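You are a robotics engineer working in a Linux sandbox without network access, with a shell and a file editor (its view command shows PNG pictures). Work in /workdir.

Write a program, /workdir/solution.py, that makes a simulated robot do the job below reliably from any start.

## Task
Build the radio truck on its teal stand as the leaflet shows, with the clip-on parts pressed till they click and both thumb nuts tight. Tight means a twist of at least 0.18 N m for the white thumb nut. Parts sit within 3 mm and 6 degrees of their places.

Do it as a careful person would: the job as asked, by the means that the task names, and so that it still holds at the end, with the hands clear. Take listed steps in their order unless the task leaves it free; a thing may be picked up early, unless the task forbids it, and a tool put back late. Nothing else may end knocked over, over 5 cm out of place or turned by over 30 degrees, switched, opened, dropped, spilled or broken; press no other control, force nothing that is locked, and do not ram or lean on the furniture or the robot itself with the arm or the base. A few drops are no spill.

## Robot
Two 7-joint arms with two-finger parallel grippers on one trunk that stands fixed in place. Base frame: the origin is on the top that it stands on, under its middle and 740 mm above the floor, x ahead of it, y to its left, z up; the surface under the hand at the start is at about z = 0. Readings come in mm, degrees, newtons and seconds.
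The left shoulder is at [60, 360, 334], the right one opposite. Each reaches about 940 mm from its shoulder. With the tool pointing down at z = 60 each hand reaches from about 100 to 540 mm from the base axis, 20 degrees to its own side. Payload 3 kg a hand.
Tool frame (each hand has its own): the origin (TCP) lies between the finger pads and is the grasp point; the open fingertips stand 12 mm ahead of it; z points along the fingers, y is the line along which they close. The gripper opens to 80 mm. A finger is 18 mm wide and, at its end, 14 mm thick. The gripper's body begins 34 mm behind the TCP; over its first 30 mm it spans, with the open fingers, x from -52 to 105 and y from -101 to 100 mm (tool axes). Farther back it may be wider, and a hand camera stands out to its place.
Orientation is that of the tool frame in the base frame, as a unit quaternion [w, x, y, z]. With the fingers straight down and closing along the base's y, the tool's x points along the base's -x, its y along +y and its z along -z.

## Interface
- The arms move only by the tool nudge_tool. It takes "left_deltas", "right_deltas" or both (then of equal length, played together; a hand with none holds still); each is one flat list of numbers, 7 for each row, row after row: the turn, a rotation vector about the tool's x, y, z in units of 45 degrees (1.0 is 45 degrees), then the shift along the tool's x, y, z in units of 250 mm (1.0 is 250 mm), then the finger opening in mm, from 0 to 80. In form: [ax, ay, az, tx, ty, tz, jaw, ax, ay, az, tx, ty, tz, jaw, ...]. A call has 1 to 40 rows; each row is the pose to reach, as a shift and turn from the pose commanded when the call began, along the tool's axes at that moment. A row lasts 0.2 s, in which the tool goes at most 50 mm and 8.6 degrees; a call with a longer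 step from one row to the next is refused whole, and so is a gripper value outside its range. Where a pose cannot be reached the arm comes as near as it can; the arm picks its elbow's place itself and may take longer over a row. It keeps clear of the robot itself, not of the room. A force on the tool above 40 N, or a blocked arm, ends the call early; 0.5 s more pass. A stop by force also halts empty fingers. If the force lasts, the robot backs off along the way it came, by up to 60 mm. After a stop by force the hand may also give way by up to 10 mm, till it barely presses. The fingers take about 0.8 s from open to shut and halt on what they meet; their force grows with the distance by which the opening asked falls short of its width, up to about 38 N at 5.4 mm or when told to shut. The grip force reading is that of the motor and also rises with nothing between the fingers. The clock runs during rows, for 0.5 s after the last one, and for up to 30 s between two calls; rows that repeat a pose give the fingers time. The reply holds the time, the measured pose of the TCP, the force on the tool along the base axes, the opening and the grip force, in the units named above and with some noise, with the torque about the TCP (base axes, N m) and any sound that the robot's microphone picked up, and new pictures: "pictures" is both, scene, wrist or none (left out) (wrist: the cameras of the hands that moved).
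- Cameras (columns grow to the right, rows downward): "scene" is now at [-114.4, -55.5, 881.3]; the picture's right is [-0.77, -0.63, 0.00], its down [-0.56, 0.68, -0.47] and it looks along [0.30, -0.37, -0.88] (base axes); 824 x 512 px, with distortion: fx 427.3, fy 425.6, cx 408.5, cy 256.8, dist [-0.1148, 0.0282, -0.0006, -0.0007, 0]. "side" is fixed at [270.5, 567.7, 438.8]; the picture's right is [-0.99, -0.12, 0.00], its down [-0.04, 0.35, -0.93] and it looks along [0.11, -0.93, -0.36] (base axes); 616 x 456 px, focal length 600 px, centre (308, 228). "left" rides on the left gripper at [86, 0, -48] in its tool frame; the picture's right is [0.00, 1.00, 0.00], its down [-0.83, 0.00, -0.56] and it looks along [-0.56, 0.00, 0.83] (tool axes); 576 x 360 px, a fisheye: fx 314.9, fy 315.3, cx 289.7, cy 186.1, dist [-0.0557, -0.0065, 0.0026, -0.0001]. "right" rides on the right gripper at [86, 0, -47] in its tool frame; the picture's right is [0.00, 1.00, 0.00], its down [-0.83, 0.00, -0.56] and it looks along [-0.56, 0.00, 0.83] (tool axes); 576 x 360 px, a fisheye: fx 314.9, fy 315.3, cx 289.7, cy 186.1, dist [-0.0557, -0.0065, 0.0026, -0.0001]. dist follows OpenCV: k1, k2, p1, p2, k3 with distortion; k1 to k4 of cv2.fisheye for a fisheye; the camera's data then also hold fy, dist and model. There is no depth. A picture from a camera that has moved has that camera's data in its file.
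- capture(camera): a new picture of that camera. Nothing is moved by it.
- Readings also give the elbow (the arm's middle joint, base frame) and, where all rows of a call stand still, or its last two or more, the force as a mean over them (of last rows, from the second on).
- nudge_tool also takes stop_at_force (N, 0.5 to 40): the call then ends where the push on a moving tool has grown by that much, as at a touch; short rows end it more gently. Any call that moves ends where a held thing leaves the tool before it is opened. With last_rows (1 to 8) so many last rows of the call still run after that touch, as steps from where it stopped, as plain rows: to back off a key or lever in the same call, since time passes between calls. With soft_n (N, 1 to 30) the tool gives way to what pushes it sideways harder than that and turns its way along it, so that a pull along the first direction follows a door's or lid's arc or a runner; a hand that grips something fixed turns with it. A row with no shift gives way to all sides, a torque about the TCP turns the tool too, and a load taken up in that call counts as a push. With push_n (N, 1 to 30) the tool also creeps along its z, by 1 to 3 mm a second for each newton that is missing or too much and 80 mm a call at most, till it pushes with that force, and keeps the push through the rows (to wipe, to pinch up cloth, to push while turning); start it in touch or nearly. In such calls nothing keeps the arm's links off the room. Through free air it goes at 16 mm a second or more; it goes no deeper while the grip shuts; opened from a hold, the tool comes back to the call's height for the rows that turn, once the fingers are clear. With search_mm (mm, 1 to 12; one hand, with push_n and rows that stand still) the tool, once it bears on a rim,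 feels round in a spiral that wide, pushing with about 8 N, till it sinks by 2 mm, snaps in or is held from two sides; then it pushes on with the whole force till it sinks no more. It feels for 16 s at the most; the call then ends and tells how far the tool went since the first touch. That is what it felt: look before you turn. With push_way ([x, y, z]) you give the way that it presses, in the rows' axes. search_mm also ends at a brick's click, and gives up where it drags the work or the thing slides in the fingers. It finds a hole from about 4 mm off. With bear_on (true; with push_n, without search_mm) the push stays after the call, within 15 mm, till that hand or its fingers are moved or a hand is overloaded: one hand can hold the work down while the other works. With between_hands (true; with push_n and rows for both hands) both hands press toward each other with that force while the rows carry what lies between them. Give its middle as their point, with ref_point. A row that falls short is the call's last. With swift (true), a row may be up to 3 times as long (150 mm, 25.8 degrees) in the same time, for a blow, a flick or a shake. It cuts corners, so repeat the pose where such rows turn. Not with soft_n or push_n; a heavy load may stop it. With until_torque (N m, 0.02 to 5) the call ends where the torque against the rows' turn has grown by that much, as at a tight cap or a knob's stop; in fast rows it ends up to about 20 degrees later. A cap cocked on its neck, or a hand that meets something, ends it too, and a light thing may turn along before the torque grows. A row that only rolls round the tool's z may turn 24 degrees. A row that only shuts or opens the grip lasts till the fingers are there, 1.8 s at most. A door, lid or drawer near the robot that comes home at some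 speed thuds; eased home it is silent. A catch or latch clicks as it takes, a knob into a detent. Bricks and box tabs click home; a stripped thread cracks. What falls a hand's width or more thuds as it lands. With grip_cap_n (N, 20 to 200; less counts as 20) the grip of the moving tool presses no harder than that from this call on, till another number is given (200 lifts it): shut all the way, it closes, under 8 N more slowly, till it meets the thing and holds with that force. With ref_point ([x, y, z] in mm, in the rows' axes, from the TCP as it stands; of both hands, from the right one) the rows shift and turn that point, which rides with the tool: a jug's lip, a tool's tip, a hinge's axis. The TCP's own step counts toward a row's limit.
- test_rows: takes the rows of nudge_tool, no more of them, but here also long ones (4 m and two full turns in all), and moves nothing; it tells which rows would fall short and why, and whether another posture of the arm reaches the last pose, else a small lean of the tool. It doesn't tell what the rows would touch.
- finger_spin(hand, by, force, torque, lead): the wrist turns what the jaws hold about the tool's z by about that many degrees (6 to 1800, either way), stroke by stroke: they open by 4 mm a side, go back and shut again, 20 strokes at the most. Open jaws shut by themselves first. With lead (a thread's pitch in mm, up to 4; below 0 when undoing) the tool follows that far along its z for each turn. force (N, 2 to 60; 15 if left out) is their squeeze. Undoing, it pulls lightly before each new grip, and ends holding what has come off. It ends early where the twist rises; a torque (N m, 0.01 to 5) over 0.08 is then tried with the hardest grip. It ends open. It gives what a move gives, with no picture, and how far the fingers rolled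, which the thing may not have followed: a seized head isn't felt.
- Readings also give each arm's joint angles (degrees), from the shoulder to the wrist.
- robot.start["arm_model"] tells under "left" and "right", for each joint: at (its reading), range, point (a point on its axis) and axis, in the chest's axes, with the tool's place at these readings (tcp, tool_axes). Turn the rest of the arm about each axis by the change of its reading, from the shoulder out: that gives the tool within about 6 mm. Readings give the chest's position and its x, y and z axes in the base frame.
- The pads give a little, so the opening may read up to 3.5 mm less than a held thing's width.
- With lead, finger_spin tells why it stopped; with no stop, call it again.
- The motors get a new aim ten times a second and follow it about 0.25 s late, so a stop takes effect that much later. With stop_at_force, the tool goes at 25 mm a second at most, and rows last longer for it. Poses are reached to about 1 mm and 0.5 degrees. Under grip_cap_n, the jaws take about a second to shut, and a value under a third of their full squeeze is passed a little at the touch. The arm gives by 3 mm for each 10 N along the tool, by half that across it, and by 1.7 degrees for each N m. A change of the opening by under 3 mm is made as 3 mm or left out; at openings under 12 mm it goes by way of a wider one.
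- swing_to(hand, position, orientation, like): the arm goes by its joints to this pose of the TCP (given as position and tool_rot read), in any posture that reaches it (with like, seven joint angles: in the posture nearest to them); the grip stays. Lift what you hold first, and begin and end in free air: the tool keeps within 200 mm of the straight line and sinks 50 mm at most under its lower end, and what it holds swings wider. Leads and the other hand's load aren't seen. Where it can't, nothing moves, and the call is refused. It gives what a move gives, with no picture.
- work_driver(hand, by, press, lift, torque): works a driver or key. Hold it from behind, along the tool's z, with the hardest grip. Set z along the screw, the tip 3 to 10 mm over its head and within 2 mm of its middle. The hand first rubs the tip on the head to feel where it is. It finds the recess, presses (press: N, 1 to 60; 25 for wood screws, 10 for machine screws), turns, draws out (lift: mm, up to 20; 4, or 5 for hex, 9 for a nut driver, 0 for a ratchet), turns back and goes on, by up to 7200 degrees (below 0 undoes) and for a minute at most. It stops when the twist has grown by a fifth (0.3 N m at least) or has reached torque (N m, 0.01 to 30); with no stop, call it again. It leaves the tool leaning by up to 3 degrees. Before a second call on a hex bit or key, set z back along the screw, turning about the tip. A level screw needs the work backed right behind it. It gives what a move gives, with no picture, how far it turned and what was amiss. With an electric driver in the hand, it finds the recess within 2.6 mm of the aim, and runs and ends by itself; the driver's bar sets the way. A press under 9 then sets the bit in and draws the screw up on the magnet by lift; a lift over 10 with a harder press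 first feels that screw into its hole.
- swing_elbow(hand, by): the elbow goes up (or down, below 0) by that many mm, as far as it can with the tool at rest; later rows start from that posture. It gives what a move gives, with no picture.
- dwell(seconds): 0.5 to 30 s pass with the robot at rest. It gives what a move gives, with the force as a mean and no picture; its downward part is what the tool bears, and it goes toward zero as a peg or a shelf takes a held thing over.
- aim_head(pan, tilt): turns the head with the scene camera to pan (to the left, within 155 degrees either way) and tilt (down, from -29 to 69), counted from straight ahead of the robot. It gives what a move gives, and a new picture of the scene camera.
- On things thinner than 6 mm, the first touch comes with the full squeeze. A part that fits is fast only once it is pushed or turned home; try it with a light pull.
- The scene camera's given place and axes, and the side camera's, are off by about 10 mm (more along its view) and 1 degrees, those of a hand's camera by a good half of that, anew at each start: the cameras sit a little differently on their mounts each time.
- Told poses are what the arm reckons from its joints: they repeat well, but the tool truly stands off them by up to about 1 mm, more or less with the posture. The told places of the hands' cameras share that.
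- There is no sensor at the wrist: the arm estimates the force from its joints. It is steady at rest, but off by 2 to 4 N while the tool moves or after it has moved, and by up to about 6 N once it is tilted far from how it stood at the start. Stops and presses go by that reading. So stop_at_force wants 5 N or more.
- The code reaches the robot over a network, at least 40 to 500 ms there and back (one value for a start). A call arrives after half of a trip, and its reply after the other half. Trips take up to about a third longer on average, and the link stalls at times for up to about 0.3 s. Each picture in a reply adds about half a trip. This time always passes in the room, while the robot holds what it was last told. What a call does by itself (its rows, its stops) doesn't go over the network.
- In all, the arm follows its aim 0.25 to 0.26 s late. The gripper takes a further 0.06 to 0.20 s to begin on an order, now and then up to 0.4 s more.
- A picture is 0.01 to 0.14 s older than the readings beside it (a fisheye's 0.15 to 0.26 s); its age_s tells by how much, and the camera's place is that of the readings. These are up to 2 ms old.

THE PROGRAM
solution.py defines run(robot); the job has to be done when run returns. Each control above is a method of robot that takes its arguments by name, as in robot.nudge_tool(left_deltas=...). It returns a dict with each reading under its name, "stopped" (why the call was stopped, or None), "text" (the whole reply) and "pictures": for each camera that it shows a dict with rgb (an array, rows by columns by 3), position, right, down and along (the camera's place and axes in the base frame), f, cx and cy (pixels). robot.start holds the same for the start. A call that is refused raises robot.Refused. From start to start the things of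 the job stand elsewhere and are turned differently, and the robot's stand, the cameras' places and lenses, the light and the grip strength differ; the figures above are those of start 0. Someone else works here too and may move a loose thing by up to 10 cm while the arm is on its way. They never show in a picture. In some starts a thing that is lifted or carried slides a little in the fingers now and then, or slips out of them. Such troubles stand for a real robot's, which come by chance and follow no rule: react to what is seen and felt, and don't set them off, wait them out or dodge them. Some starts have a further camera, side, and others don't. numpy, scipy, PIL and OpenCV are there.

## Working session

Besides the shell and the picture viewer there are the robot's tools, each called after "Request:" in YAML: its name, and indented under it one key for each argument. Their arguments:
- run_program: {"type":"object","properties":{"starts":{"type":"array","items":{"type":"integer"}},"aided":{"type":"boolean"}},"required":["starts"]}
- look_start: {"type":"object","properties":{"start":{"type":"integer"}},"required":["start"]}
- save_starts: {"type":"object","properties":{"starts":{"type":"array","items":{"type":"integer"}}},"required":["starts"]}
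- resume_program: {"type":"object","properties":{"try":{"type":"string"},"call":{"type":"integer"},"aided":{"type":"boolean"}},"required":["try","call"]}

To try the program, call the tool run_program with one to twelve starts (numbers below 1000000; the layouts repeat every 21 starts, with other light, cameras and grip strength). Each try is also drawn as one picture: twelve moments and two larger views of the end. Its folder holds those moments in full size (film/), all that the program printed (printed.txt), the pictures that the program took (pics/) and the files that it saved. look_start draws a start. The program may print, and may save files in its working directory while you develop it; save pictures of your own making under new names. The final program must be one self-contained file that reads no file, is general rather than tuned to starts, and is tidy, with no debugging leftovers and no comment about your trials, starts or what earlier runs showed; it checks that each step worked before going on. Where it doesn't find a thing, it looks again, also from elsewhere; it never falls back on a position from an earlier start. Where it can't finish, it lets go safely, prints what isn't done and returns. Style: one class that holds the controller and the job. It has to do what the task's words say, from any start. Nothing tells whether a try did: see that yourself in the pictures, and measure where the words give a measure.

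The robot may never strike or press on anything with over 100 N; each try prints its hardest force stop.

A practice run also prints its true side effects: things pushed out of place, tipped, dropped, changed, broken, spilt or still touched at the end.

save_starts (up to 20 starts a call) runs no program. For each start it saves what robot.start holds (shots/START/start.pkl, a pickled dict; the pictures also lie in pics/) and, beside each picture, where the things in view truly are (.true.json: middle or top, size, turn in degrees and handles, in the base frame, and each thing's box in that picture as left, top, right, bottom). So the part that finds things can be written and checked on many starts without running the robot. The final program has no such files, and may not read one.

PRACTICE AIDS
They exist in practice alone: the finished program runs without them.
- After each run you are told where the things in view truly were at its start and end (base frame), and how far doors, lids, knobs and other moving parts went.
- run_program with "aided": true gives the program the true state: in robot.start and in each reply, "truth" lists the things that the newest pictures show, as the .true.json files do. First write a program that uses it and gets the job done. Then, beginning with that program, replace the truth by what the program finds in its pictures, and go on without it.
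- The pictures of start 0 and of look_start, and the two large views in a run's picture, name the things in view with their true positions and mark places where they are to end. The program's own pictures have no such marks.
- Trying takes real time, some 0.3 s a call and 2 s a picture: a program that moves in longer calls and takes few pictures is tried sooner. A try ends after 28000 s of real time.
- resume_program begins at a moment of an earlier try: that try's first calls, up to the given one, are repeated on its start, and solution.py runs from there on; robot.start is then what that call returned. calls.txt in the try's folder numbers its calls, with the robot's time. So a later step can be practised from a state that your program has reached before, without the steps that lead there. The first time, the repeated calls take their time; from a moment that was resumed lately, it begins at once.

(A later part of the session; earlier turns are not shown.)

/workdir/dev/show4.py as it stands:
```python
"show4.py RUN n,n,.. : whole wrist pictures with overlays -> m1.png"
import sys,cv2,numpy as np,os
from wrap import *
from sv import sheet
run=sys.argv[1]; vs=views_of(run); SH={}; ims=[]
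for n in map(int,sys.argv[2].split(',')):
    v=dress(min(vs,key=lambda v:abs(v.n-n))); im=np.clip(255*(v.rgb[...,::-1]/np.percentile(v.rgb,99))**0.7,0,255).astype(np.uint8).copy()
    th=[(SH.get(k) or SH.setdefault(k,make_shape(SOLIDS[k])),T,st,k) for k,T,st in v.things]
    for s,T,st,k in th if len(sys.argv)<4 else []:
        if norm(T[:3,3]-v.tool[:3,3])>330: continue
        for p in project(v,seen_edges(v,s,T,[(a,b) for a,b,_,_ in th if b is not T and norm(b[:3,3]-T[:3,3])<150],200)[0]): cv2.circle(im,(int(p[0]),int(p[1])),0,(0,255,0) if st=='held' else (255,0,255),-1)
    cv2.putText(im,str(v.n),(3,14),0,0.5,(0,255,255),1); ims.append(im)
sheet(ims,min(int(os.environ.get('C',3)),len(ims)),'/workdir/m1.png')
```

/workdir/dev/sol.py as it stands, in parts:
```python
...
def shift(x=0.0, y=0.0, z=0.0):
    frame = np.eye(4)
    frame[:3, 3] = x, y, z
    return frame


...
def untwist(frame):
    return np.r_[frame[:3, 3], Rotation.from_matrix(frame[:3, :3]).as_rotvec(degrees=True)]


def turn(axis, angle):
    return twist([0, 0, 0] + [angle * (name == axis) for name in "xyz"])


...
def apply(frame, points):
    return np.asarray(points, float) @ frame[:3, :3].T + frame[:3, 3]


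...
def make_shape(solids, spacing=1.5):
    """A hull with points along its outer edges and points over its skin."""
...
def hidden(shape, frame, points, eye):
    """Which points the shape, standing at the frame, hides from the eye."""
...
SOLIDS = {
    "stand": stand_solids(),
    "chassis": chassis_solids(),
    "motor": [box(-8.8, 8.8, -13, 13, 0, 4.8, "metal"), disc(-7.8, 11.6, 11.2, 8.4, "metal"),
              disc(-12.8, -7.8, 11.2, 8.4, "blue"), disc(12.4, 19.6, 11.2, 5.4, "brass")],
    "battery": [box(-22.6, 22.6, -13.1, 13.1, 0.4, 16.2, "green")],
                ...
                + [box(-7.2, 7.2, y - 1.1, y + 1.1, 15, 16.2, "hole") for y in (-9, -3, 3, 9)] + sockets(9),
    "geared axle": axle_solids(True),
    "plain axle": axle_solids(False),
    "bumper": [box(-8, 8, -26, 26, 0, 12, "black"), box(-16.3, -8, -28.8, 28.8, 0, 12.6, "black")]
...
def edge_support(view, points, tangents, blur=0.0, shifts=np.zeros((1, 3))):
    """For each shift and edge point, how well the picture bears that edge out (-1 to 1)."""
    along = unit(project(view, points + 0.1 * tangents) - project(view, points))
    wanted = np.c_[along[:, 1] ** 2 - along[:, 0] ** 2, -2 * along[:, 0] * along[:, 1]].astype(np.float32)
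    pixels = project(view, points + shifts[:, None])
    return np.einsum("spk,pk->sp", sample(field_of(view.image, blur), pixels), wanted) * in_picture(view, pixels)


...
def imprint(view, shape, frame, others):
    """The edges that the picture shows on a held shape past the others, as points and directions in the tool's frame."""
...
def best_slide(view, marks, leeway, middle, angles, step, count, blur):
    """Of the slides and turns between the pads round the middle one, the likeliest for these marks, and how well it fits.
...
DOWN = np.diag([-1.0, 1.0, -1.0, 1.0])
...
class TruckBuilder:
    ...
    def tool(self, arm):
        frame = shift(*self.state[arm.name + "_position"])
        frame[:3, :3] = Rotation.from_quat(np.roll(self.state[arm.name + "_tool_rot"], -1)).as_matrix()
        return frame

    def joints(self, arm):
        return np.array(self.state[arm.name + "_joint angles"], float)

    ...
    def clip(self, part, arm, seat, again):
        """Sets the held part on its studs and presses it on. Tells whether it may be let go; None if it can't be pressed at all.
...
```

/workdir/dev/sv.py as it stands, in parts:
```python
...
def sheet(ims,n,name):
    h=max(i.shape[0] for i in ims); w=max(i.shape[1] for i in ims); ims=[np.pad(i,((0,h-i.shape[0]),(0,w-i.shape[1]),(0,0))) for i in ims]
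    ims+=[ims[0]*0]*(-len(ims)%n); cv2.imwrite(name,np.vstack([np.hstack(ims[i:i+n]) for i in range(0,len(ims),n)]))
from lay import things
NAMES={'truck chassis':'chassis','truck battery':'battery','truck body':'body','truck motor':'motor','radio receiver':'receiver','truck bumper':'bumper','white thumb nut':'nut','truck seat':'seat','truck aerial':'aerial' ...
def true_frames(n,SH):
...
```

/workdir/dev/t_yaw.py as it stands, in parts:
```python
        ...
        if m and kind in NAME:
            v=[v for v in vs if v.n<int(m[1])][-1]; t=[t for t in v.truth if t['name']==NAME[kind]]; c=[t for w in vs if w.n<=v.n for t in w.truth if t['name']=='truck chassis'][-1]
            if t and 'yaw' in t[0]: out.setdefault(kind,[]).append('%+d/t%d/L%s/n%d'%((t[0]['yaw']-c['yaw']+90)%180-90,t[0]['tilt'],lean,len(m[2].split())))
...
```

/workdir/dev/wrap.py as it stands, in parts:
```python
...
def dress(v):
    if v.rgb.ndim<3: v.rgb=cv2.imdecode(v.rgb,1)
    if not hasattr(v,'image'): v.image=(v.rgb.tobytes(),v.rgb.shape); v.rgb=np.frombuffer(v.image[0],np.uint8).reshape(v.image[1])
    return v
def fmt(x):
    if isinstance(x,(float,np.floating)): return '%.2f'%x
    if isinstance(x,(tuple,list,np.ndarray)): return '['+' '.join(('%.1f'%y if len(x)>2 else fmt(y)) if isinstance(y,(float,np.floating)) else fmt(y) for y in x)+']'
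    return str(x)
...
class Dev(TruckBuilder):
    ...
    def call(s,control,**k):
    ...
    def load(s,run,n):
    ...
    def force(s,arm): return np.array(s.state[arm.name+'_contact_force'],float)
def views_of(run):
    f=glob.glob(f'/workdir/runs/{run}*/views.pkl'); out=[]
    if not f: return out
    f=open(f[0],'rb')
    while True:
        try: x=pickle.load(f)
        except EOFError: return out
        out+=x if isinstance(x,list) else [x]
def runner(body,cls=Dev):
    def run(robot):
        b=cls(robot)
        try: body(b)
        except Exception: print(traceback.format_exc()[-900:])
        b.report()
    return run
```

View /workdir/m1.png

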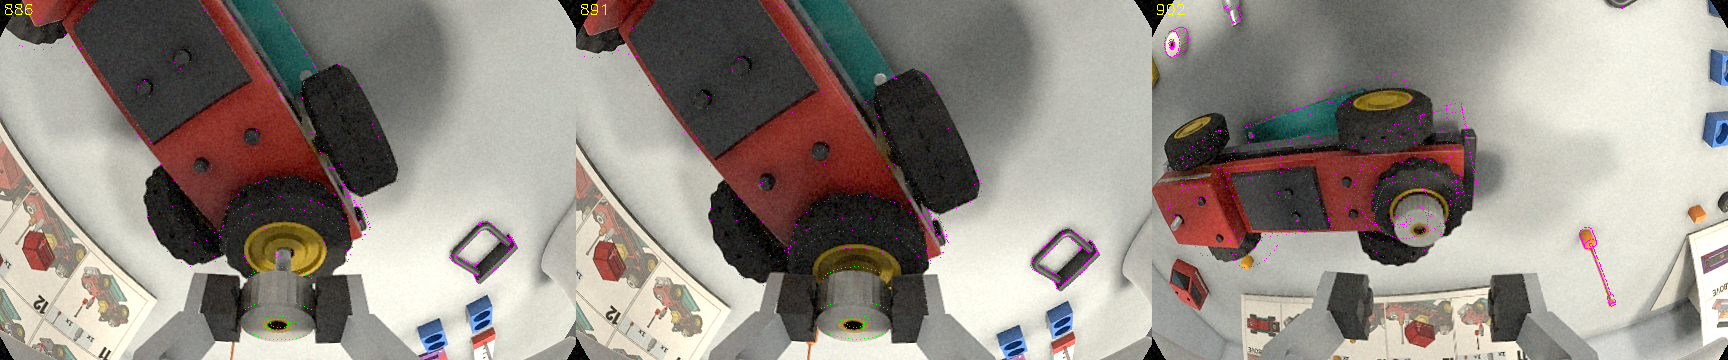

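```bash
cd /workdir/dev
cat > t_sag.py <<'E'
from wrap import *
import sys
SH={}
def wide(view,marks,lever,angles,middle,step,count,blur,leeway=5):
    slides=middle[:3,3]+step*np.mgrid[-count:count+1,:1,-count:count+1].reshape(3,-1).T
    moves=slides@view.tool[:3,:3].T
    doubts=norm(moves[:,:2],axis=1)/leeway+np.maximum(moves[:,2]/leeway,-moves[:,2]/50); found=[]
    for angle in untwist(middle)[4]+angles:
        frame=view.tool@turn('y',angle)
        sc=edge_support(view,apply(frame,marks[0]),marks[1]@frame[:3,:3].T,blur,moves).mean(1)
        sc*=np.maximum(1-doubts-abs(angle)/(250 if lever*np.sign(angle)<-6 else 4*leeway),0)
        found.append((shift(*slides[sc.argmax()])@turn('y',angle),sc.max()))
    return max(found,key=lambda e:e[1])
NAMES={'chassis':'truck chassis','body':'truck body','geared axle':'geared axle','plain axle':'plain axle'}
for run in sys.argv[1:]:
    prev=None
    for v in views_of(run):
        h=[(k,T) for k,T,st in v.things if st=='held']
        if not h: prev=None; continue
        k,T=h[0]; sh=SH.get(k) or SH.setdefault(k,make_shape(SOLIDS[k])); dress(v)
        truck=[(SH.get(a) or SH.setdefault(a,make_shape(SOLIDS[a])),F) for a,F,st in v.things if st=='fitted' and a!='stand']
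        if prev is not None and prev[0]==k and prev[2]:
            marks=prev[1]; pts,eye=apply(v.tool,marks[0]),v.frame[:3,3]
            lever=np.cross(v.tool[:3,1],apply(T,sh.centre)-v.tool[:3,3])[2]
            tilt=[t['tilt'] for t in v.truth if k in t['name']][:1]; mine=round(np.degrees(np.arccos(np.clip(T[2,2],-1,1))))
            if len(pts)<20: print(run,v.n,k,'FEW',len(pts))
            else:
                hid=any(hidden(*o,pts-d,eye).mean()>0.1 for o in truck for d in (0,[0,0,6]))
                still=best_slide(v,marks,30,np.eye(4),np.arange(-1,1.1,0.5),0.25,2,0)[1]
                r=wide(v,marks,lever,np.arange(-51,52,3),np.eye(4),1,11,1.5)[0]; s,sc=wide(v,marks,lever,np.arange(-3,3.1,0.75),r,0.3,4,0)
                print(run,v.n,k.replace(' ','_'),'HID' if hid else '-','n',len(pts),'lever %.0f still %.2f best %.2f'%(lever,still,sc),fmt(untwist(s)[[0,2,4]]),'tilt',tilt,mine,'FLAG' if sc>max(0.25,still+0.12) else '',flush=True)
        first=prev is None or prev[0]!=k
        prev=(k,imprint(v,sh,T,truck) if first else None,first)
E
timeout 500 ../py t_sag.py 073_start109 071_start80 | grep "axle\|chassis\|body\|FLAG" | cut -c1-150
(nohup ../py t_sag.py $(cd ../runs; ls -d 07[0-3]_start* | grep -v "start109\|start80") > /tmp/sag.txt 2>&1 &)
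cat > x_nut.py <<'E'
import sys; sys.path.insert(0,'/workdir/dev')
from wrap import *
def truth(b,tag):
    r=b.robot.capture(camera='scene'); print(tag,[(t['centre'],t['yaw'],t['tilt'],t['foot_top_z']) for t in r.get('truth',[]) if t['name'] in('truck chassis',)],[(t['centre'],t['yaw']) for t in r.get('truth',[]) if 'nut' in t['name'] and t['centre'][2]>50])
def start(b):
    b.load('073_start117',862); b.n=897; b.loud=True
    for a in b.arms: a.aim=b.tool(a); a.jaw=b.state[a.name+'_gripper_width']
    return b.arms[1]
def tell(b,a,r):
    print(r['stopped'],r.get('fingers rolled'),b.tool(a)[:3,3],untwist(b.tool(a)@inv(DOWN))[3:],b.joints(a),b.force(a),b.state[a.name+'_moment'],b.state[a.name+'_gripper_width'])
E
cat > ../solution.py <<'E'
import sys; sys.path.insert(0,'/workdir/dev')
from x_nut import *
def body(b):
    a=start(b); tell(b,a,{'stopped':0}); truth(b,'before')
    r=b.call('finger_spin',hand='right',by=720,force=20,torque=0.25,lead=1); tell(b,a,r); print(r['text'][:900]); truth(b,'after')
run=runner(body)
E
```

```text
Traceback (most recent call last):
  File "/workdir/dev/t_sag.py", line 24, in <module>
    lever=np.cross(v.tool[:3,1],apply(T,sh.centre)-v.tool[:3,3])[2]
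                                        ^^^^^^^^^
AttributeError: 'types.SimpleNamespace' object has no attribute 'centre'
```

```bash
cd /workdir/dev; pkill -f t_sag; sed -n '/^def make_kit/,/^def /p' ../src/*.py | head -30; sed -i 's/^SH={}/SH=make_kit()/' t_sag.py; timeout 500 ../py t_sag.py 073_start109 071_start80 | grep "axle\|chassis\|body\|FLAG" | cut -c1-150
(nohup ../py t_sag.py $(cd ../runs; ls -d 07[0-3]_start* | grep -v "start109\|start80") > /tmp/sag.txt 2>&1 &)
```

```text
def make_kit():
    """The shape of each kind of part, with its symmetries and a template for each resting pose."""
    kit, dice = {}, np.random.default_rng(0)
    for kind, solids in SOLIDS.items():
        shape = kit[kind] = make_shape(solids)
        shape.symmetries, shape.gleam = SYMMETRIES[kind], make_shape(GLEAM) if kind == "exhaust" else None
        shape.look_alike, shape.marks = TELLTALES.get(kind, (np.eye(4), []))
        inside = depths(shape, shape.skin)
        colours = shape.colours[np.where(inside < 0.01, np.arange(len(solids)), -1).argmax(1)]
        groups = [dice.permutation(np.flatnonzero(colours == paint)) for paint in PAINTS]
        groups = [group[:int(6 * len(group) ** 0.5)] for group in groups]
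        shape.spots, shape.paints = shape.skin[np.concatenate(groups)], np.repeat(range(len(PAINTS)), list(map(len, groups)))
        poses = [pose for pose in resting_poses(shape, shape.symmetries) if apply(pose, shape.centre)[2] < 45]
        shape.templates = [make_template(shape, pose, dice) for pose in poses if kind != "stand"]
    for template in kit["exhaust"].templates:
        template.spots = apply(template.pose, np.linspace((0, 0, 3), (0, 0, 40), 20))
        template.paints = np.full(20, GLINT)
    return kit


def best_views(views, point, count):
073_start109 382 chassis - n 239 lever -51 still 0.62 best 0.61 [0.0 0.0 0.0] tilt [0] 0 
073_start109 490 geared_axle - n 263 lever -46 still 0.29 best 0.24 [-0.3 -0.6 0.0] tilt [35] 15 
071_start80 216 chassis - n 283 lever -20 still 0.07 best 0.10 [0.0 0.8 13.5] tilt [13] 0 
071_start80 249 chassis - n 281 lever 20 still 0.15 best 0.25 [0.0 0.0 3.8] tilt [4] 0 
071_start80 359 geared_axle - n 284 lever 43 still 0.54 best 0.50 [-0.3 0.0 0.0] tilt [1] 0 
071_start80 387 plain_axle - n 282 lever 43 still 0.38 best 0.34 [-1.3 0.0 0.0] tilt [1] 180 
071_start80 527 body - n 290 lever -18 still 0.77 best 0.74 [0.3 0.0 0.0] tilt [0] 0 
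```

Request:
resume_program:
  try: "073_start117"
  call: 897
  aided: true

```text
start 117: the program ran to its end; ended at 2299 s after 3 calls; force stops 0; side effects: none; picture: runs/074_start117/film.png
truly, at the start (base frame, mm): truck chassis middle [240.0, -313.0, 33.0], turned 82.0 degrees; truck battery middle [497.0, 334.0, 9.0], turned 21.0 degrees; plain axle middle [152.0, 119.0, 27.0], turned -77.0 degrees; geared axle middle [375.0, 235.0, 27.0], turned 4.0 degrees; truck body middle [335.0, -289.0, 18.0], turned -90.0 degrees; spare wheel middle [413.0, 118.0, 9.0], turned 69.0 degrees; truck motor middle [422.0, 17.0, 10.0], turned 97.0 degrees; radio receiver middle [489.0, -186.0, 8.0], turned -170.0 degrees; truck bumper middle [276.0, 153.0, 7.0], turned 166.0 degrees; bull bar middle [82.0, -176.0, 13.0], turned -137.0 degrees; white thumb nut middle [134.0, 18.0, 7.0], turned -29.0 degrees; white thumb nut middle [174.0, -104.0, 7.0], turned 88.0 degrees; truck seat middle [226.0, -125.0, 17.0], turned 104.0 degrees; roll bar middle [437.0, -57.0, 6.0], turned 62.0 degrees; truck aerial middle [470.0, 227.0, 46.0], turned -68.0 degrees; exhaust stack middle [239.0, -28.0, 7.0], turned -141.0 degrees
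truly, at the end (base frame, mm): truck chassis middle [325.0, 0.0, 67.0], turned -90.0 degrees; truck battery middle [326.0, 9.0, 51.0], turned -90.0 degrees; plain axle middle [325.0, -72.0, 53.0], turned -90.0 degrees; geared axle middle [326.0, 71.0, 53.0], turned -90.0 degrees; truck body middle [325.0, 0.0, 74.0], turned -90.0 degrees; spare wheel middle [325.0, 89.0, 79.0], turned 25.0 degrees; truck motor middle [328.0, 57.0, 52.0], turned -91.0 degrees; radio receiver middle [325.0, -37.0, 50.0], turned -91.0 degrees; truck bumper middle [326.0, 114.0, 49.0], turned -90.0 degrees; bull bar middle [325.0, -115.0, 62.0], turned -91.0 degrees; white thumb nut middle [326.0, 90.0, 95.0], turned 165.0 degrees; white thumb nut middle [174.0, -104.0, 7.0], turned 88.0 degrees; truck seat middle [173.0, -174.0, 17.0], turned 101.0 degrees; roll bar middle [220.0, 261.0, 6.0], turned -61.0 degrees; truck aerial middle [470.0, 227.0, 46.0], turned -68.0 degrees; exhaust stack middle [176.0, -25.0, 7.0], turned -90.0 degrees
0 None [324.8  83.7 103.8] [-2.15 -0.84 58.05] [ 62.6  17.8  -3.  133.8  -2.6  28.8   4. ] [ 0.   0.5 -1. ] [-0.02, -0.06, 0.26] 38.9
before [([325.0, 0.0, 67.0], -91.0, 0, [34.0, 99.0])] [([326.0, 90.0, 95.0], -137.0)]
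899   stopped finge the twist at the wrist rose to the torque asked for [-0.1 -0.8 0.0]
the twist at the wrist rose to the torque asked for 41.0 [325.9  90.1 104.1] [-1.67 -0.71 54.25] [ 60.4  18.4  -0.8 132.7  -3.1  29.2   8.1] [-0.1 -0.8  0. ] [0.13, -0.19, 0.13] 39.1
clock: 2298.3
left_position: [480.3, 360.0, 906.4]
left_tool_rot: [0.383, -0.001, 0.924, 0.0]
left_contact_force: [-2.0, -0.9, 1.3]
left_mean force: [-1.97, -0.85, 1.27]
left_moment: [0.09, -0.16, -0.04]
left_gripper_width: 63.2
left_grasp_force: 0.1
left_joint angles: [0.8, -14.9, -0.5, 59.9, -0.3, 90.0, 0.2]
left_elbow: [57.9, 360.9, 661.1]
right_position: [325.9, 90.1, 104.1]
right_tool_rot: [0.006, -0.456, 0.89, -0.014]
right_contact_force: [-0.1, -0.8, 0.0]
right_mean force: [-0.27, -0.74, -0.01]
right_moment: [0.13, -0.19, 0.13]
right_gripper_width: 39.1
right_grasp_force: 0.1
right_joint angles: [60.4, 18.4, -0.8, 132.7, -3.1, 29.2, 8.1]
right_elbow: [148.9, -206.0, 607.8]
chest position: [0.1, 0.1, 334.3]
chest axes: [[1.0, 0.0, 0.0], [0.0, 1.0, 0.0], [0.0, 0.0, 1.0]]
head pan, tilt: [-0.4, 66.7]
fingers rolled: 41.0
strokes: 2
stopped: the twist at the wrist rose to the torque a
after [([325.0, 0.0, 67.0], -90.0, 0, [34.0, 99.0])] [([326.0, 90.0, 95.0], 165.0)]
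calls 900 16 s cpu 6 MB 259
```

```bash
cd /workdir; wc -l /tmp/sag.txt; pgrep -f t_sag; grep -h " == nut" runs/07[0-3]*/log.txt | cut -d' ' -f6-8 | sort | uniq -c; ./py - <<'E'
import collections,re
d=collections.defaultdict(list)
for l in open('/tmp/sag.txt'):
    w=l.split()
    if 'still' not in w: continue
    d[w[2]+('' if 'axle' not in w[2] else '+' if float(w[w.index('lever')+1])>0 else '-')].append(float(w[w.index('still')+1]))
for k,v in d.items(): v.sort(); print(k,len(v),v[:7],v[len(v)//2])
E
grep "FLAG\|FEW" /tmp/sag.txt | cut -c1-130 | head -40
```

```text
611 /tmp/sag.txt
      6 [-4 0 15
     36 [0 0 15
      2 [4 0 15
aerial 28 [0.14, 0.14, 0.15, 0.24, 0.26, 0.26, 0.31] 0.46
bull_bar 50 [0.17, 0.17, 0.2, 0.21, 0.22, 0.23, 0.23] 0.47
roll_bar 46 [0.2, 0.26, 0.26, 0.26, 0.29, 0.31, 0.34] 0.53
spare_wheel 26 [0.15, 0.37, 0.47, 0.53, 0.53, 0.57, 0.58] 0.66
receiver 37 [0.09, 0.21, 0.26, 0.28, 0.28, 0.28, 0.3] 0.48
nut 59 [0.12, 0.17, 0.2, 0.2, 0.24, 0.24, 0.27] 0.43
bumper 42 [0.17, 0.24, 0.25, 0.28, 0.3, 0.31, 0.34] 0.61
chassis 34 [0.08, 0.13, 0.17, 0.2, 0.21, 0.21, 0.21] 0.43
motor 31 [0.19, 0.21, 0.22, 0.25, 0.26, 0.28, 0.31] 0.4
battery 28 [0.03, 0.19, 0.24, 0.3, 0.33, 0.35, 0.38] 0.48
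geared_axle+ 18 [0.13, 0.23, 0.29, 0.29, 0.29, 0.33, 0.34] 0.44
plain_axle+ 31 [0.13, 0.13, 0.14, 0.15, 0.16, 0.22, 0.22] 0.4
body 25 [0.28, 0.31, 0.33, 0.35, 0.36, 0.37, 0.39] 0.64
seat 30 [0.08, 0.19, 0.22, 0.27, 0.42, 0.44, 0.44] 0.55
exhaust 42 [0.04, 0.06, 0.06, 0.07, 0.08, 0.09, 0.12] 0.26
cab 28 [0.19, 0.24, 0.28, 0.3, 0.3, 0.3, 0.36] 0.55
beacon 43 [0.15, 0.15, 0.15, 0.17, 0.23, 0.32, 0.32] 0.55
geared_axle- 5 [0.3, 0.33, 0.38, 0.42, 0.44] 0.38
070_start58 272 motor - n 210 lever -0 still 0.33 best 0.48 [0.0 2.3 0.0] tilt [2] 0 FLAG
070_start58 2415 seat FEW 0
070_start58 2623 beacon FEW 19
070_start59 188 bumper - n 200 lever -12 still 0.24 best 0.42 [-1.3 10.3 42.8] tilt [0] 0 FLAG
070_start59 606 roll_bar - n 40 lever -10 still 0.29 best 0.46 [0.3 0.3 6.0] tilt [1] 0 FLAG
070_start59 660 exhaust FEW 0
070_start60 917 seat - n 239 lever 3 still 0.44 best 0.72 [0.0 2.0 0.0] tilt [0] 0 FLAG
071_start43 134 spare wheel FEW 16
071_start43 173 beacon FEW 0
071_start43 894 beacon FEW 12
071_start61 327 battery - n 203 lever -0 still 0.19 best 0.50 [0.0 6.0 0.0] tilt [1] 0 FLAG
071_start76 1021 seat - n 198 lever 4 still 0.44 best 0.63 [0.0 3.6 0.0] tilt [0] 0 FLAG
071_start79 982 exhaust - n 249 lever -1 still 0.16 best 0.50 [0.0 2.7 -0.8] tilt [91] 90 FLAG
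071_start79 1003 exhaust - n 98 lever -10 still 0.09 best 0.27 [1.6 1.3 3.8] tilt [0] 0 FLAG
071_start79 1059 cab - n 227 lever -4 still 0.19 best 0.54 [0.0 2.3 0.0] tilt [] 0 FLAG
072_start105 212 battery - n 216 lever -2 still 0.03 best 0.28 [-3.3 11.3 0.0] tilt [5] 0 FLAG
072_start105 258 beacon - n 91 lever 3 still 0.15 best 0.35 [0.6 1.7 0.0] tilt [] 0 FLAG
072_start105 966 roll_bar - n 271 lever -10 still 0.48 best 0.62 [1.0 0.7 0.0] tilt [1] 0 FLAG
072_start105 1030 seat - n 152 lever 3 still 0.44 best 0.57 [0.0 2.7 0.0] tilt [0] 0 FLAG
072_start108 285 motor FEW 0
072_start108 620 spare_wheel - n 277 lever 1 still 0.15 best 0.59 [0.0 5.0 0.0] tilt [0] 0 FLAG
072_start108 813 seat - n 216 lever 9 still 0.08 best 0.52 [-0.3 2.6 -1.5] tilt [2] 0 FLAG
072_start110 157 exhaust - n 193 lever -0 still 0.34 best 0.50 [0.0 1.7 0.0] tilt [90] 90 FLAG
072_start113 99 aerial - n 191 lever 8 still 0.14 best 0.30 [-0.7 1.7 -9.0] tilt [0] 0 FLAG
073_start114 173 beacon FEW 11
073_start114 738 roll_bar - n 247 lever -10 still 0.53 best 0.68 [1.0 1.0 2.3] tilt [2] 0 FLAG
073_start117 382 receiver - n 169 lever -5 still 0.26 best 0.40 [0.0 1.7 0.0] tilt [0] 0 FLAG
```

```bash
cd /workdir; sed -n 1,100p src/45_grip.py; grep "axle\|chassis\|body" /tmp/sag.txt | awk '{for(i=1;i<=NF;i++) if($i=="still" && $(i+1)<0.3) print}' | cut -c1-130 | head -20
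```

```text
# ---------------------------------------------------------------- ways to hold a part, and room for the hand

AXES = {"x": turn("z", 90), "y": np.eye(4), "z": turn("x", 90), "xz": turn("y", 43) @ turn("z", 90)}
# Where the pads may pinch a part: the point between them, the axis along which they close, the width there and a cost.
PINCHES = {
    "chassis": [((x, 0, 7), "y", 51.8, 0.1 + abs(x) / 120) for x in (0, -20, 20, -36, 36, -48, 48)]
               + [((s * 104, 0, 6), "y", 51.8, 2.5) for s in BOTH] + [((s * 90, 0, 45), "x", 5.8, 3) for s in BOTH]
               + [((0, s * 20, 6.3), "z", 12.6, 0.5) for s in BOTH],
    "motor": [((3, 3.4, 13), "y", 32.4, 0.2), ((-3, 3.4, 13), "y", 32.4, 0.2), ((0, 3.4, 8), "y", 32.4, 0.6)]
             + [((0, y, 13), "x", 16.8, abs(y - 1) / 15) for y in (1, -7, 8)] + [((0, 0, 9.8), "z", 19.6, 0.5)],
    "battery": [((x, 0, 11), "y", 26.2, abs(x) / 40) for x in (0, -10, 10)] + [((10, 0, 5), "y", 26.2, 0.6)]
               + [((0, y, 11), "x", 45.2, 0.2 + y / 20) for y in (0, 7)] + [((0, 3, 8.3), "z", 15.8, 0.4)],
    "receiver": [((0, 0, 10), "y", 31.6, 0), ((0, 0, 10), "x", 21.6, 0.1), ((0, 8, 11), "x", 21.6, 0.5)]
                + [((5, 0, z), "y", 31.6, 0.5) for z in (5, 11)] + [((0, 0, 8), "z", 16, 0.4)],
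    "geared axle": [((0, s * 43, 0), "x", 55.2, 0) for s in BOTH],
    "plain axle": [((0, 43, 0), "x", 55.2, 0)],
    "bumper": [((-4, 0, 7), "y", 57.6, 0.3), ((-10, 0, 7), "y", 57.6, 0.2), ((4, 0, 7), "y", 52, 0), ((-11, 0, 3), "y", 57.6, 0.6)]
              + [((-4.2, y, 7), "x", 24.3, 0.4) for y in (-17, 0, 17)] + [((-4, 0, 6.2), "z", 12.4, 0.4)],
    "bull bar": [((10, 0, 7), "y", 57.2, 0.2), ((-4, 0, 5), "y", 51.8, 0), ((12.8, 0, 22), "y", 39.2, 0.8)]
                + [((4.4, y, 5), "x", 24.8, 0.5) for y in (-17, 0, 17)] + [((12.8, 0, 18.9), "z", 37.8, 0.6), ((-3, 0, 4), "z", 8, 0.5)],
    "body": [((x, 0, 10), "y", 55.4, abs(x - 10) / 120) for x in (10, -10, 30, -30)] + [((55, 0, 24), "y", 55.4, 0.4)]
            + [((20, s * 20, 10.2), "z", 10.5, 0.6) for s in BOTH],
    "spare wheel": [((0, 0, 10), "y", 53.6, 0), ((12, 0, 9), "z", 18, 0.5)],
    "nut": [((0, 0, 8), "y", 25.8, 0), ((3, 0, 6.8), "z", 13.6, 0.4)],
    "roll bar": [((0, 0, z), "y", 50.6, cost) for z, cost in ((30, 0), (38, 0.1), (46, 0.3))] + [((0, 0, 5), "y", 53.6, 0.5)]
                + [((0, 18, 5), "x", 17.6, 1), ((0, 22, 33), "y", 6.6, 1.2), ((2, 0, 4), "z", 7.9, 0.3)],
    "seat": [((0, 0, 8), "y", 33.8, 0), ((-8, 0, 18), "y", 33.4, 0.6), ((0, 0, 7), "x", 25.8, 0.8)]
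            + [((0, y, 7), "x", 25.8, 1) for y in (-11, 11)] + [((7, 0, 5.8), "z", 11.6, 0.5), ((-1, 0, 16), "xz", 42.2, 0.6)],
    "exhaust": [((0, 0, z), "y", 14, cost) for z, cost in ((17, 0), (23, 0.1), (10, 0.2))] + [((0, 0, 21), "z", 41.9, 0.8)],
    "aerial": [((0, 0, 86), "y", 5.8, 3), ((0, 0, 11), "y", 13.8, 0), ((0, 0, 15), "y", 13.8, 0.3)],
    "cab": [((x, 0, z), "y", 53.6, cost) for x in (0, -8) for z, cost in ((28, 0), (36, 0.1))] + [((0, 0, 17), "x", 69.4, 0.8)],
    "beacon": [((0, 0, 8), "y", 14.6, 0), ((0, 0, 4), "y", 14.6, 0.6), ((0, 0, 7.7), "z", 15.4, 0.5)],
}
# Parts that are held by a soft tyre, which gives by up to 20 mm in the grip.
AXLES = ("geared axle", "plain axle")
# Where the fingertips may press a part home: the point, and the radius of a small top there.
PRESSES = {
    "motor": ((0, 1, 19.6), 0), "receiver": ((0, 0, 16), 0), "bumper": ((-1, 0, 12), 0), "bull bar": ((12.8, 0, 37.8), 0),
    "roll bar": ((0, 0, 58.3), 0), "seat": ((6, 0, 11.6), 0), "exhaust": ((0, 0, 41.9), 4), "aerial": ((0, 0, 91.2), 3),
    "cab": ((-14, 0, 48.3), 0), "beacon": ((0, 0, 15.4), 6),
}
# The gap on each side of the part, the margin round the fingers, and what so little room costs.
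TAKING = ((8, 5, 0), (6, 3, 0.15), (4, 2, 0.5), (3, 1, 1.2))
LEAVING = ((4, 3, 0), (2.5, 2, 0.2), (2, 0, 1.0))
TOUCHING = ((0, 3, 0), (0, 1, 0.6))
STEEPEST = 75


def thinned(solids, spacing):
    shape = make_shape(solids, spacing)
    return np.vstack([shape.edges, thinned_points(shape.skin, spacing)])


FINGER = thinned(hand_solids(0)[2:4], 4.5)
PALM = thinned(hand_solids(0)[4:6] + hand_solids(0)[7:], 12)


def make_holds(kind, shape):
    """The tool frames, in the part's frame, at which the hand can hold it, with their widths, costs and bearings."""
    holds = []
    for point, axis, width, cost in PINCHES[kind]:
        hand = make_hull(hand_solids(width + 2))
        hand.planes[hand.first[4]:, 3] -= 7 if kind == "aerial" else 2
        for flip, lean in np.ndindex(2, 45):
            angle = (lean * 8 + 180) % 360 - 180
            for side, depth in [(side, depth) for side in (0, -4.5, 4.5) for depth in (4, 7, 9.5)]:
                frame = shift(*point) @ AXES[axis] @ turn("z", 180 * flip) @ DOWN @ turn("y", angle) @ shift(side, 0, -depth)
                bearing = list(AXES).index(axis) * 90 + flip * 45 + lean
                holds.append((frame, width, cost + abs(side) / 25 + (depth - 4) ** 2 / 70, bearing, hand))
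    frames, widths, costs, bearings, hands = zip(*holds)
    return Record(frames=np.array(frames), widths=np.array(widths), costs=np.array(costs), bearings=np.array(bearings),
                  hands=hands, shape=shape)


def touch_frames(points, radius, yaws=12, angles=range(-45, 46, 9)):
    """The tool frames at which the shut fingers rest on these points: a small top under one fingertip, else their low edge."""
    leaning = [shift(z=radius * np.tan(np.radians(abs(angle)))) @ DOWN @ turn("y", angle)
               @ shift(*(0, 6) if radius else (8.5 * np.sign(angle), 0), -12) for angle in angles]
    places = np.array([shift(*point) for point in np.atleast_2d(points)])
    return (places[:, None, None] @ spins("z", yaws)[:, None] @ leaning).reshape(-1, 4, 4)


def loose_holds(skin, centre, radius):
    """Sets of tool frames for dragging a part, with the widths between the fingers and the room that these need:
    round it from any side, then on a low top near its middle with the shut fingers or with one open finger."""
    frames = touch_frames(centre * [1, 1, 0] + [0, 0, 3], 0, 36, range(-40, 41, 8))
    yield frames, 2 * abs(frames[:, :3, 1] @ (skin - centre).T).max(1), TAKING
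    tops = skin[np.argsort(-skin[:, 2])]
    tops = tops[np.unique(((tops - centre)[:, :2] * 3 / radius).round(), axis=0, return_index=True)[1]]
    tops = tops[np.argsort(norm((tops - centre)[:, :2], axis=1) + 0.6 * tops[:, 2])]
    for points in (tops[:2], tops[1:16]):
        frames = touch_frames(points, 0, 72, range(-60, 61, 3))
        yield frames, 0, TOUCHING
        for (aside, roll), s in product(((47, 0), (53, 24), (53, 38)), BOTH):
            yield frames @ shift(z=12) @ turn("x", -s * roll) @ shift(0, s * aside, -12), 80, TOUCHING


def give(frame, force):
070_start57 630 plain_axle - n 263 lever 43 still 0.15 best 0.19 [-0.6 2.0 -0.8] tilt [0] 0 
070_start58 102 plain_axle - n 269 lever 43 still 0.26 best 0.25 [0.0 0.4 -0.8] tilt [0] 0 
070_start58 440 chassis - n 282 lever 20 still 0.21 best 0.19 [-0.3 0.3 -0.8] tilt [0] 0 
070_start59 213 chassis - n 280 lever -21 still 0.08 best 0.16 [0.0 3.3 15.0] tilt [12] 0 
070_start59 351 plain_axle - n 266 lever 43 still 0.13 best 0.16 [-0.3 0.0 1.5] tilt [0] 180 
070_start60 233 chassis - n 296 lever 20 still 0.21 best 0.19 [0.0 0.4 -0.8] tilt [0] 0 
070_start60 343 geared_axle - n 274 lever 48 still 0.29 best 0.24 [-0.7 -0.3 0.8] tilt [13] 0 
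070_start60 371 plain_axle - n 259 lever 43 still 0.16 best 0.19 [0.0 0.0 -2.2] tilt [12] 0 
070_start77 201 chassis - n 295 lever -20 still 0.24 best 0.22 [-0.4 -0.3 0.0] tilt [0] 0 
071_start43 526 body - n 293 lever -38 still 0.28 best 0.29 [0.0 0.1 1.5] tilt [0] 0 
071_start61 376 geared_axle - n 291 lever 43 still 0.29 best 0.23 [-0.6 0.6 0.0] tilt [14] 180 
071_start76 97 plain_axle - n 291 lever 43 still 0.22 best 0.22 [-0.6 1.2 0.0] tilt [0] 0 
071_start76 238 chassis - n 294 lever 1 still 0.23 best 0.21 [0.0 0.0 3.8] tilt [1] 0 
071_start79 99 plain_axle - n 268 lever 43 still 0.14 best 0.24 [-0.4 1.4 -2.3] tilt [0] 0 
071_start94 223 chassis - n 281 lever -20 still 0.24 best 0.24 [0.0 0.0 1.5] tilt [0] 0 
072_start105 394 chassis - n 285 lever 1 still 0.21 best 0.19 [-0.3 0.0 0.8] tilt [0] 0 
072_start105 577 plain_axle - n 281 lever 42 still 0.13 best 0.19 [0.0 1.2 -20.3] tilt [15] 165 
072_start107 260 chassis - n 279 lever -36 still 0.23 best 0.21 [-0.3 0.0 -0.8] tilt [0] 0 
072_start107 409 geared_axle - n 290 lever 43 still 0.23 best 0.19 [-0.7 -0.3 0.0] tilt [1] 0 
072_start107 437 plain_axle - n 297 lever 43 still 0.27 best 0.25 [0.3 0.0 0.8] tilt [78] 0 
```

```bash
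cd /workdir/dev; cat > show5.py <<'E'
"show5.py RUN:n ... : first held view and view n, half size"
import sys,cv2,numpy as np,os
from wrap import *
from sv import sheet
ims=[]
for a in sys.argv[1:]:
    run,n=a.split(':'); vs=views_of(run); i=min(range(len(vs)),key=lambda i:abs(vs[i].n-int(n)))
    for v in vs[i-1:i+1]:
        dress(v); im=cv2.resize(np.clip(255*(v.rgb[...,::-1]/np.percentile(v.rgb,99))**0.7,0,255).astype(np.uint8),(400,250),interpolation=cv2.INTER_AREA)
        cv2.putText(im,run[-3:]+':'+str(v.n),(3,14),0,0.5,(0,255,255),1); ims.append(im)
sheet(ims,4,'/workdir/m1.png')
E
../py show5.py 072_start105:577 070_start59:351 071_start79:99 072_start107:409 070_start59:213 071_start94:223 | cut -c1-200; grep "axle" /tmp/sag.txt | grep "lever -" | cut -c1-120; sed -n '/^def field_of/,/^def support/p' ../src/30_vision.py | head -90
```

```text
070_start73 361 geared_axle - n 279 lever -43 still 0.33 best 0.33 [0.0 0.0 0.0] tilt [2] 15 
071_start94 373 geared_axle - n 249 lever -42 still 0.38 best 0.37 [0.0 0.3 0.0] tilt [2] 15 
072_start105 148 geared_axle - n 266 lever -44 still 0.30 best 0.26 [-1.0 0.0 0.0] tilt [14] 0 
073_start111 378 geared_axle - n 283 lever -44 still 0.42 best 0.41 [0.0 0.3 0.0] tilt [12] 0 
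073_start112 354 geared_axle - n 252 lever -42 still 0.44 best 0.44 [0.0 0.0 0.0] tilt [1] 165 
def field_of(image, blur):
    return cv2.GaussianBlur(field_of(image, 0), (0, 0), blur) if blur else edge_field(smoothed(image))


def edge_support(view, points, tangents, blur=0.0, shifts=np.zeros((1, 3))):
    """For each shift and edge point, how well the picture bears that edge out (-1 to 1)."""
    along = unit(project(view, points + 0.1 * tangents) - project(view, points))
    wanted = np.c_[along[:, 1] ** 2 - along[:, 0] ** 2, -2 * along[:, 0] * along[:, 1]].astype(np.float32)
    pixels = project(view, points + shifts[:, None])
    return np.einsum("spk,pk->sp", sample(field_of(view.image, blur), pixels), wanted) * in_picture(view, pixels)


def support(views, shape, frame, others=(), slack=0):
```

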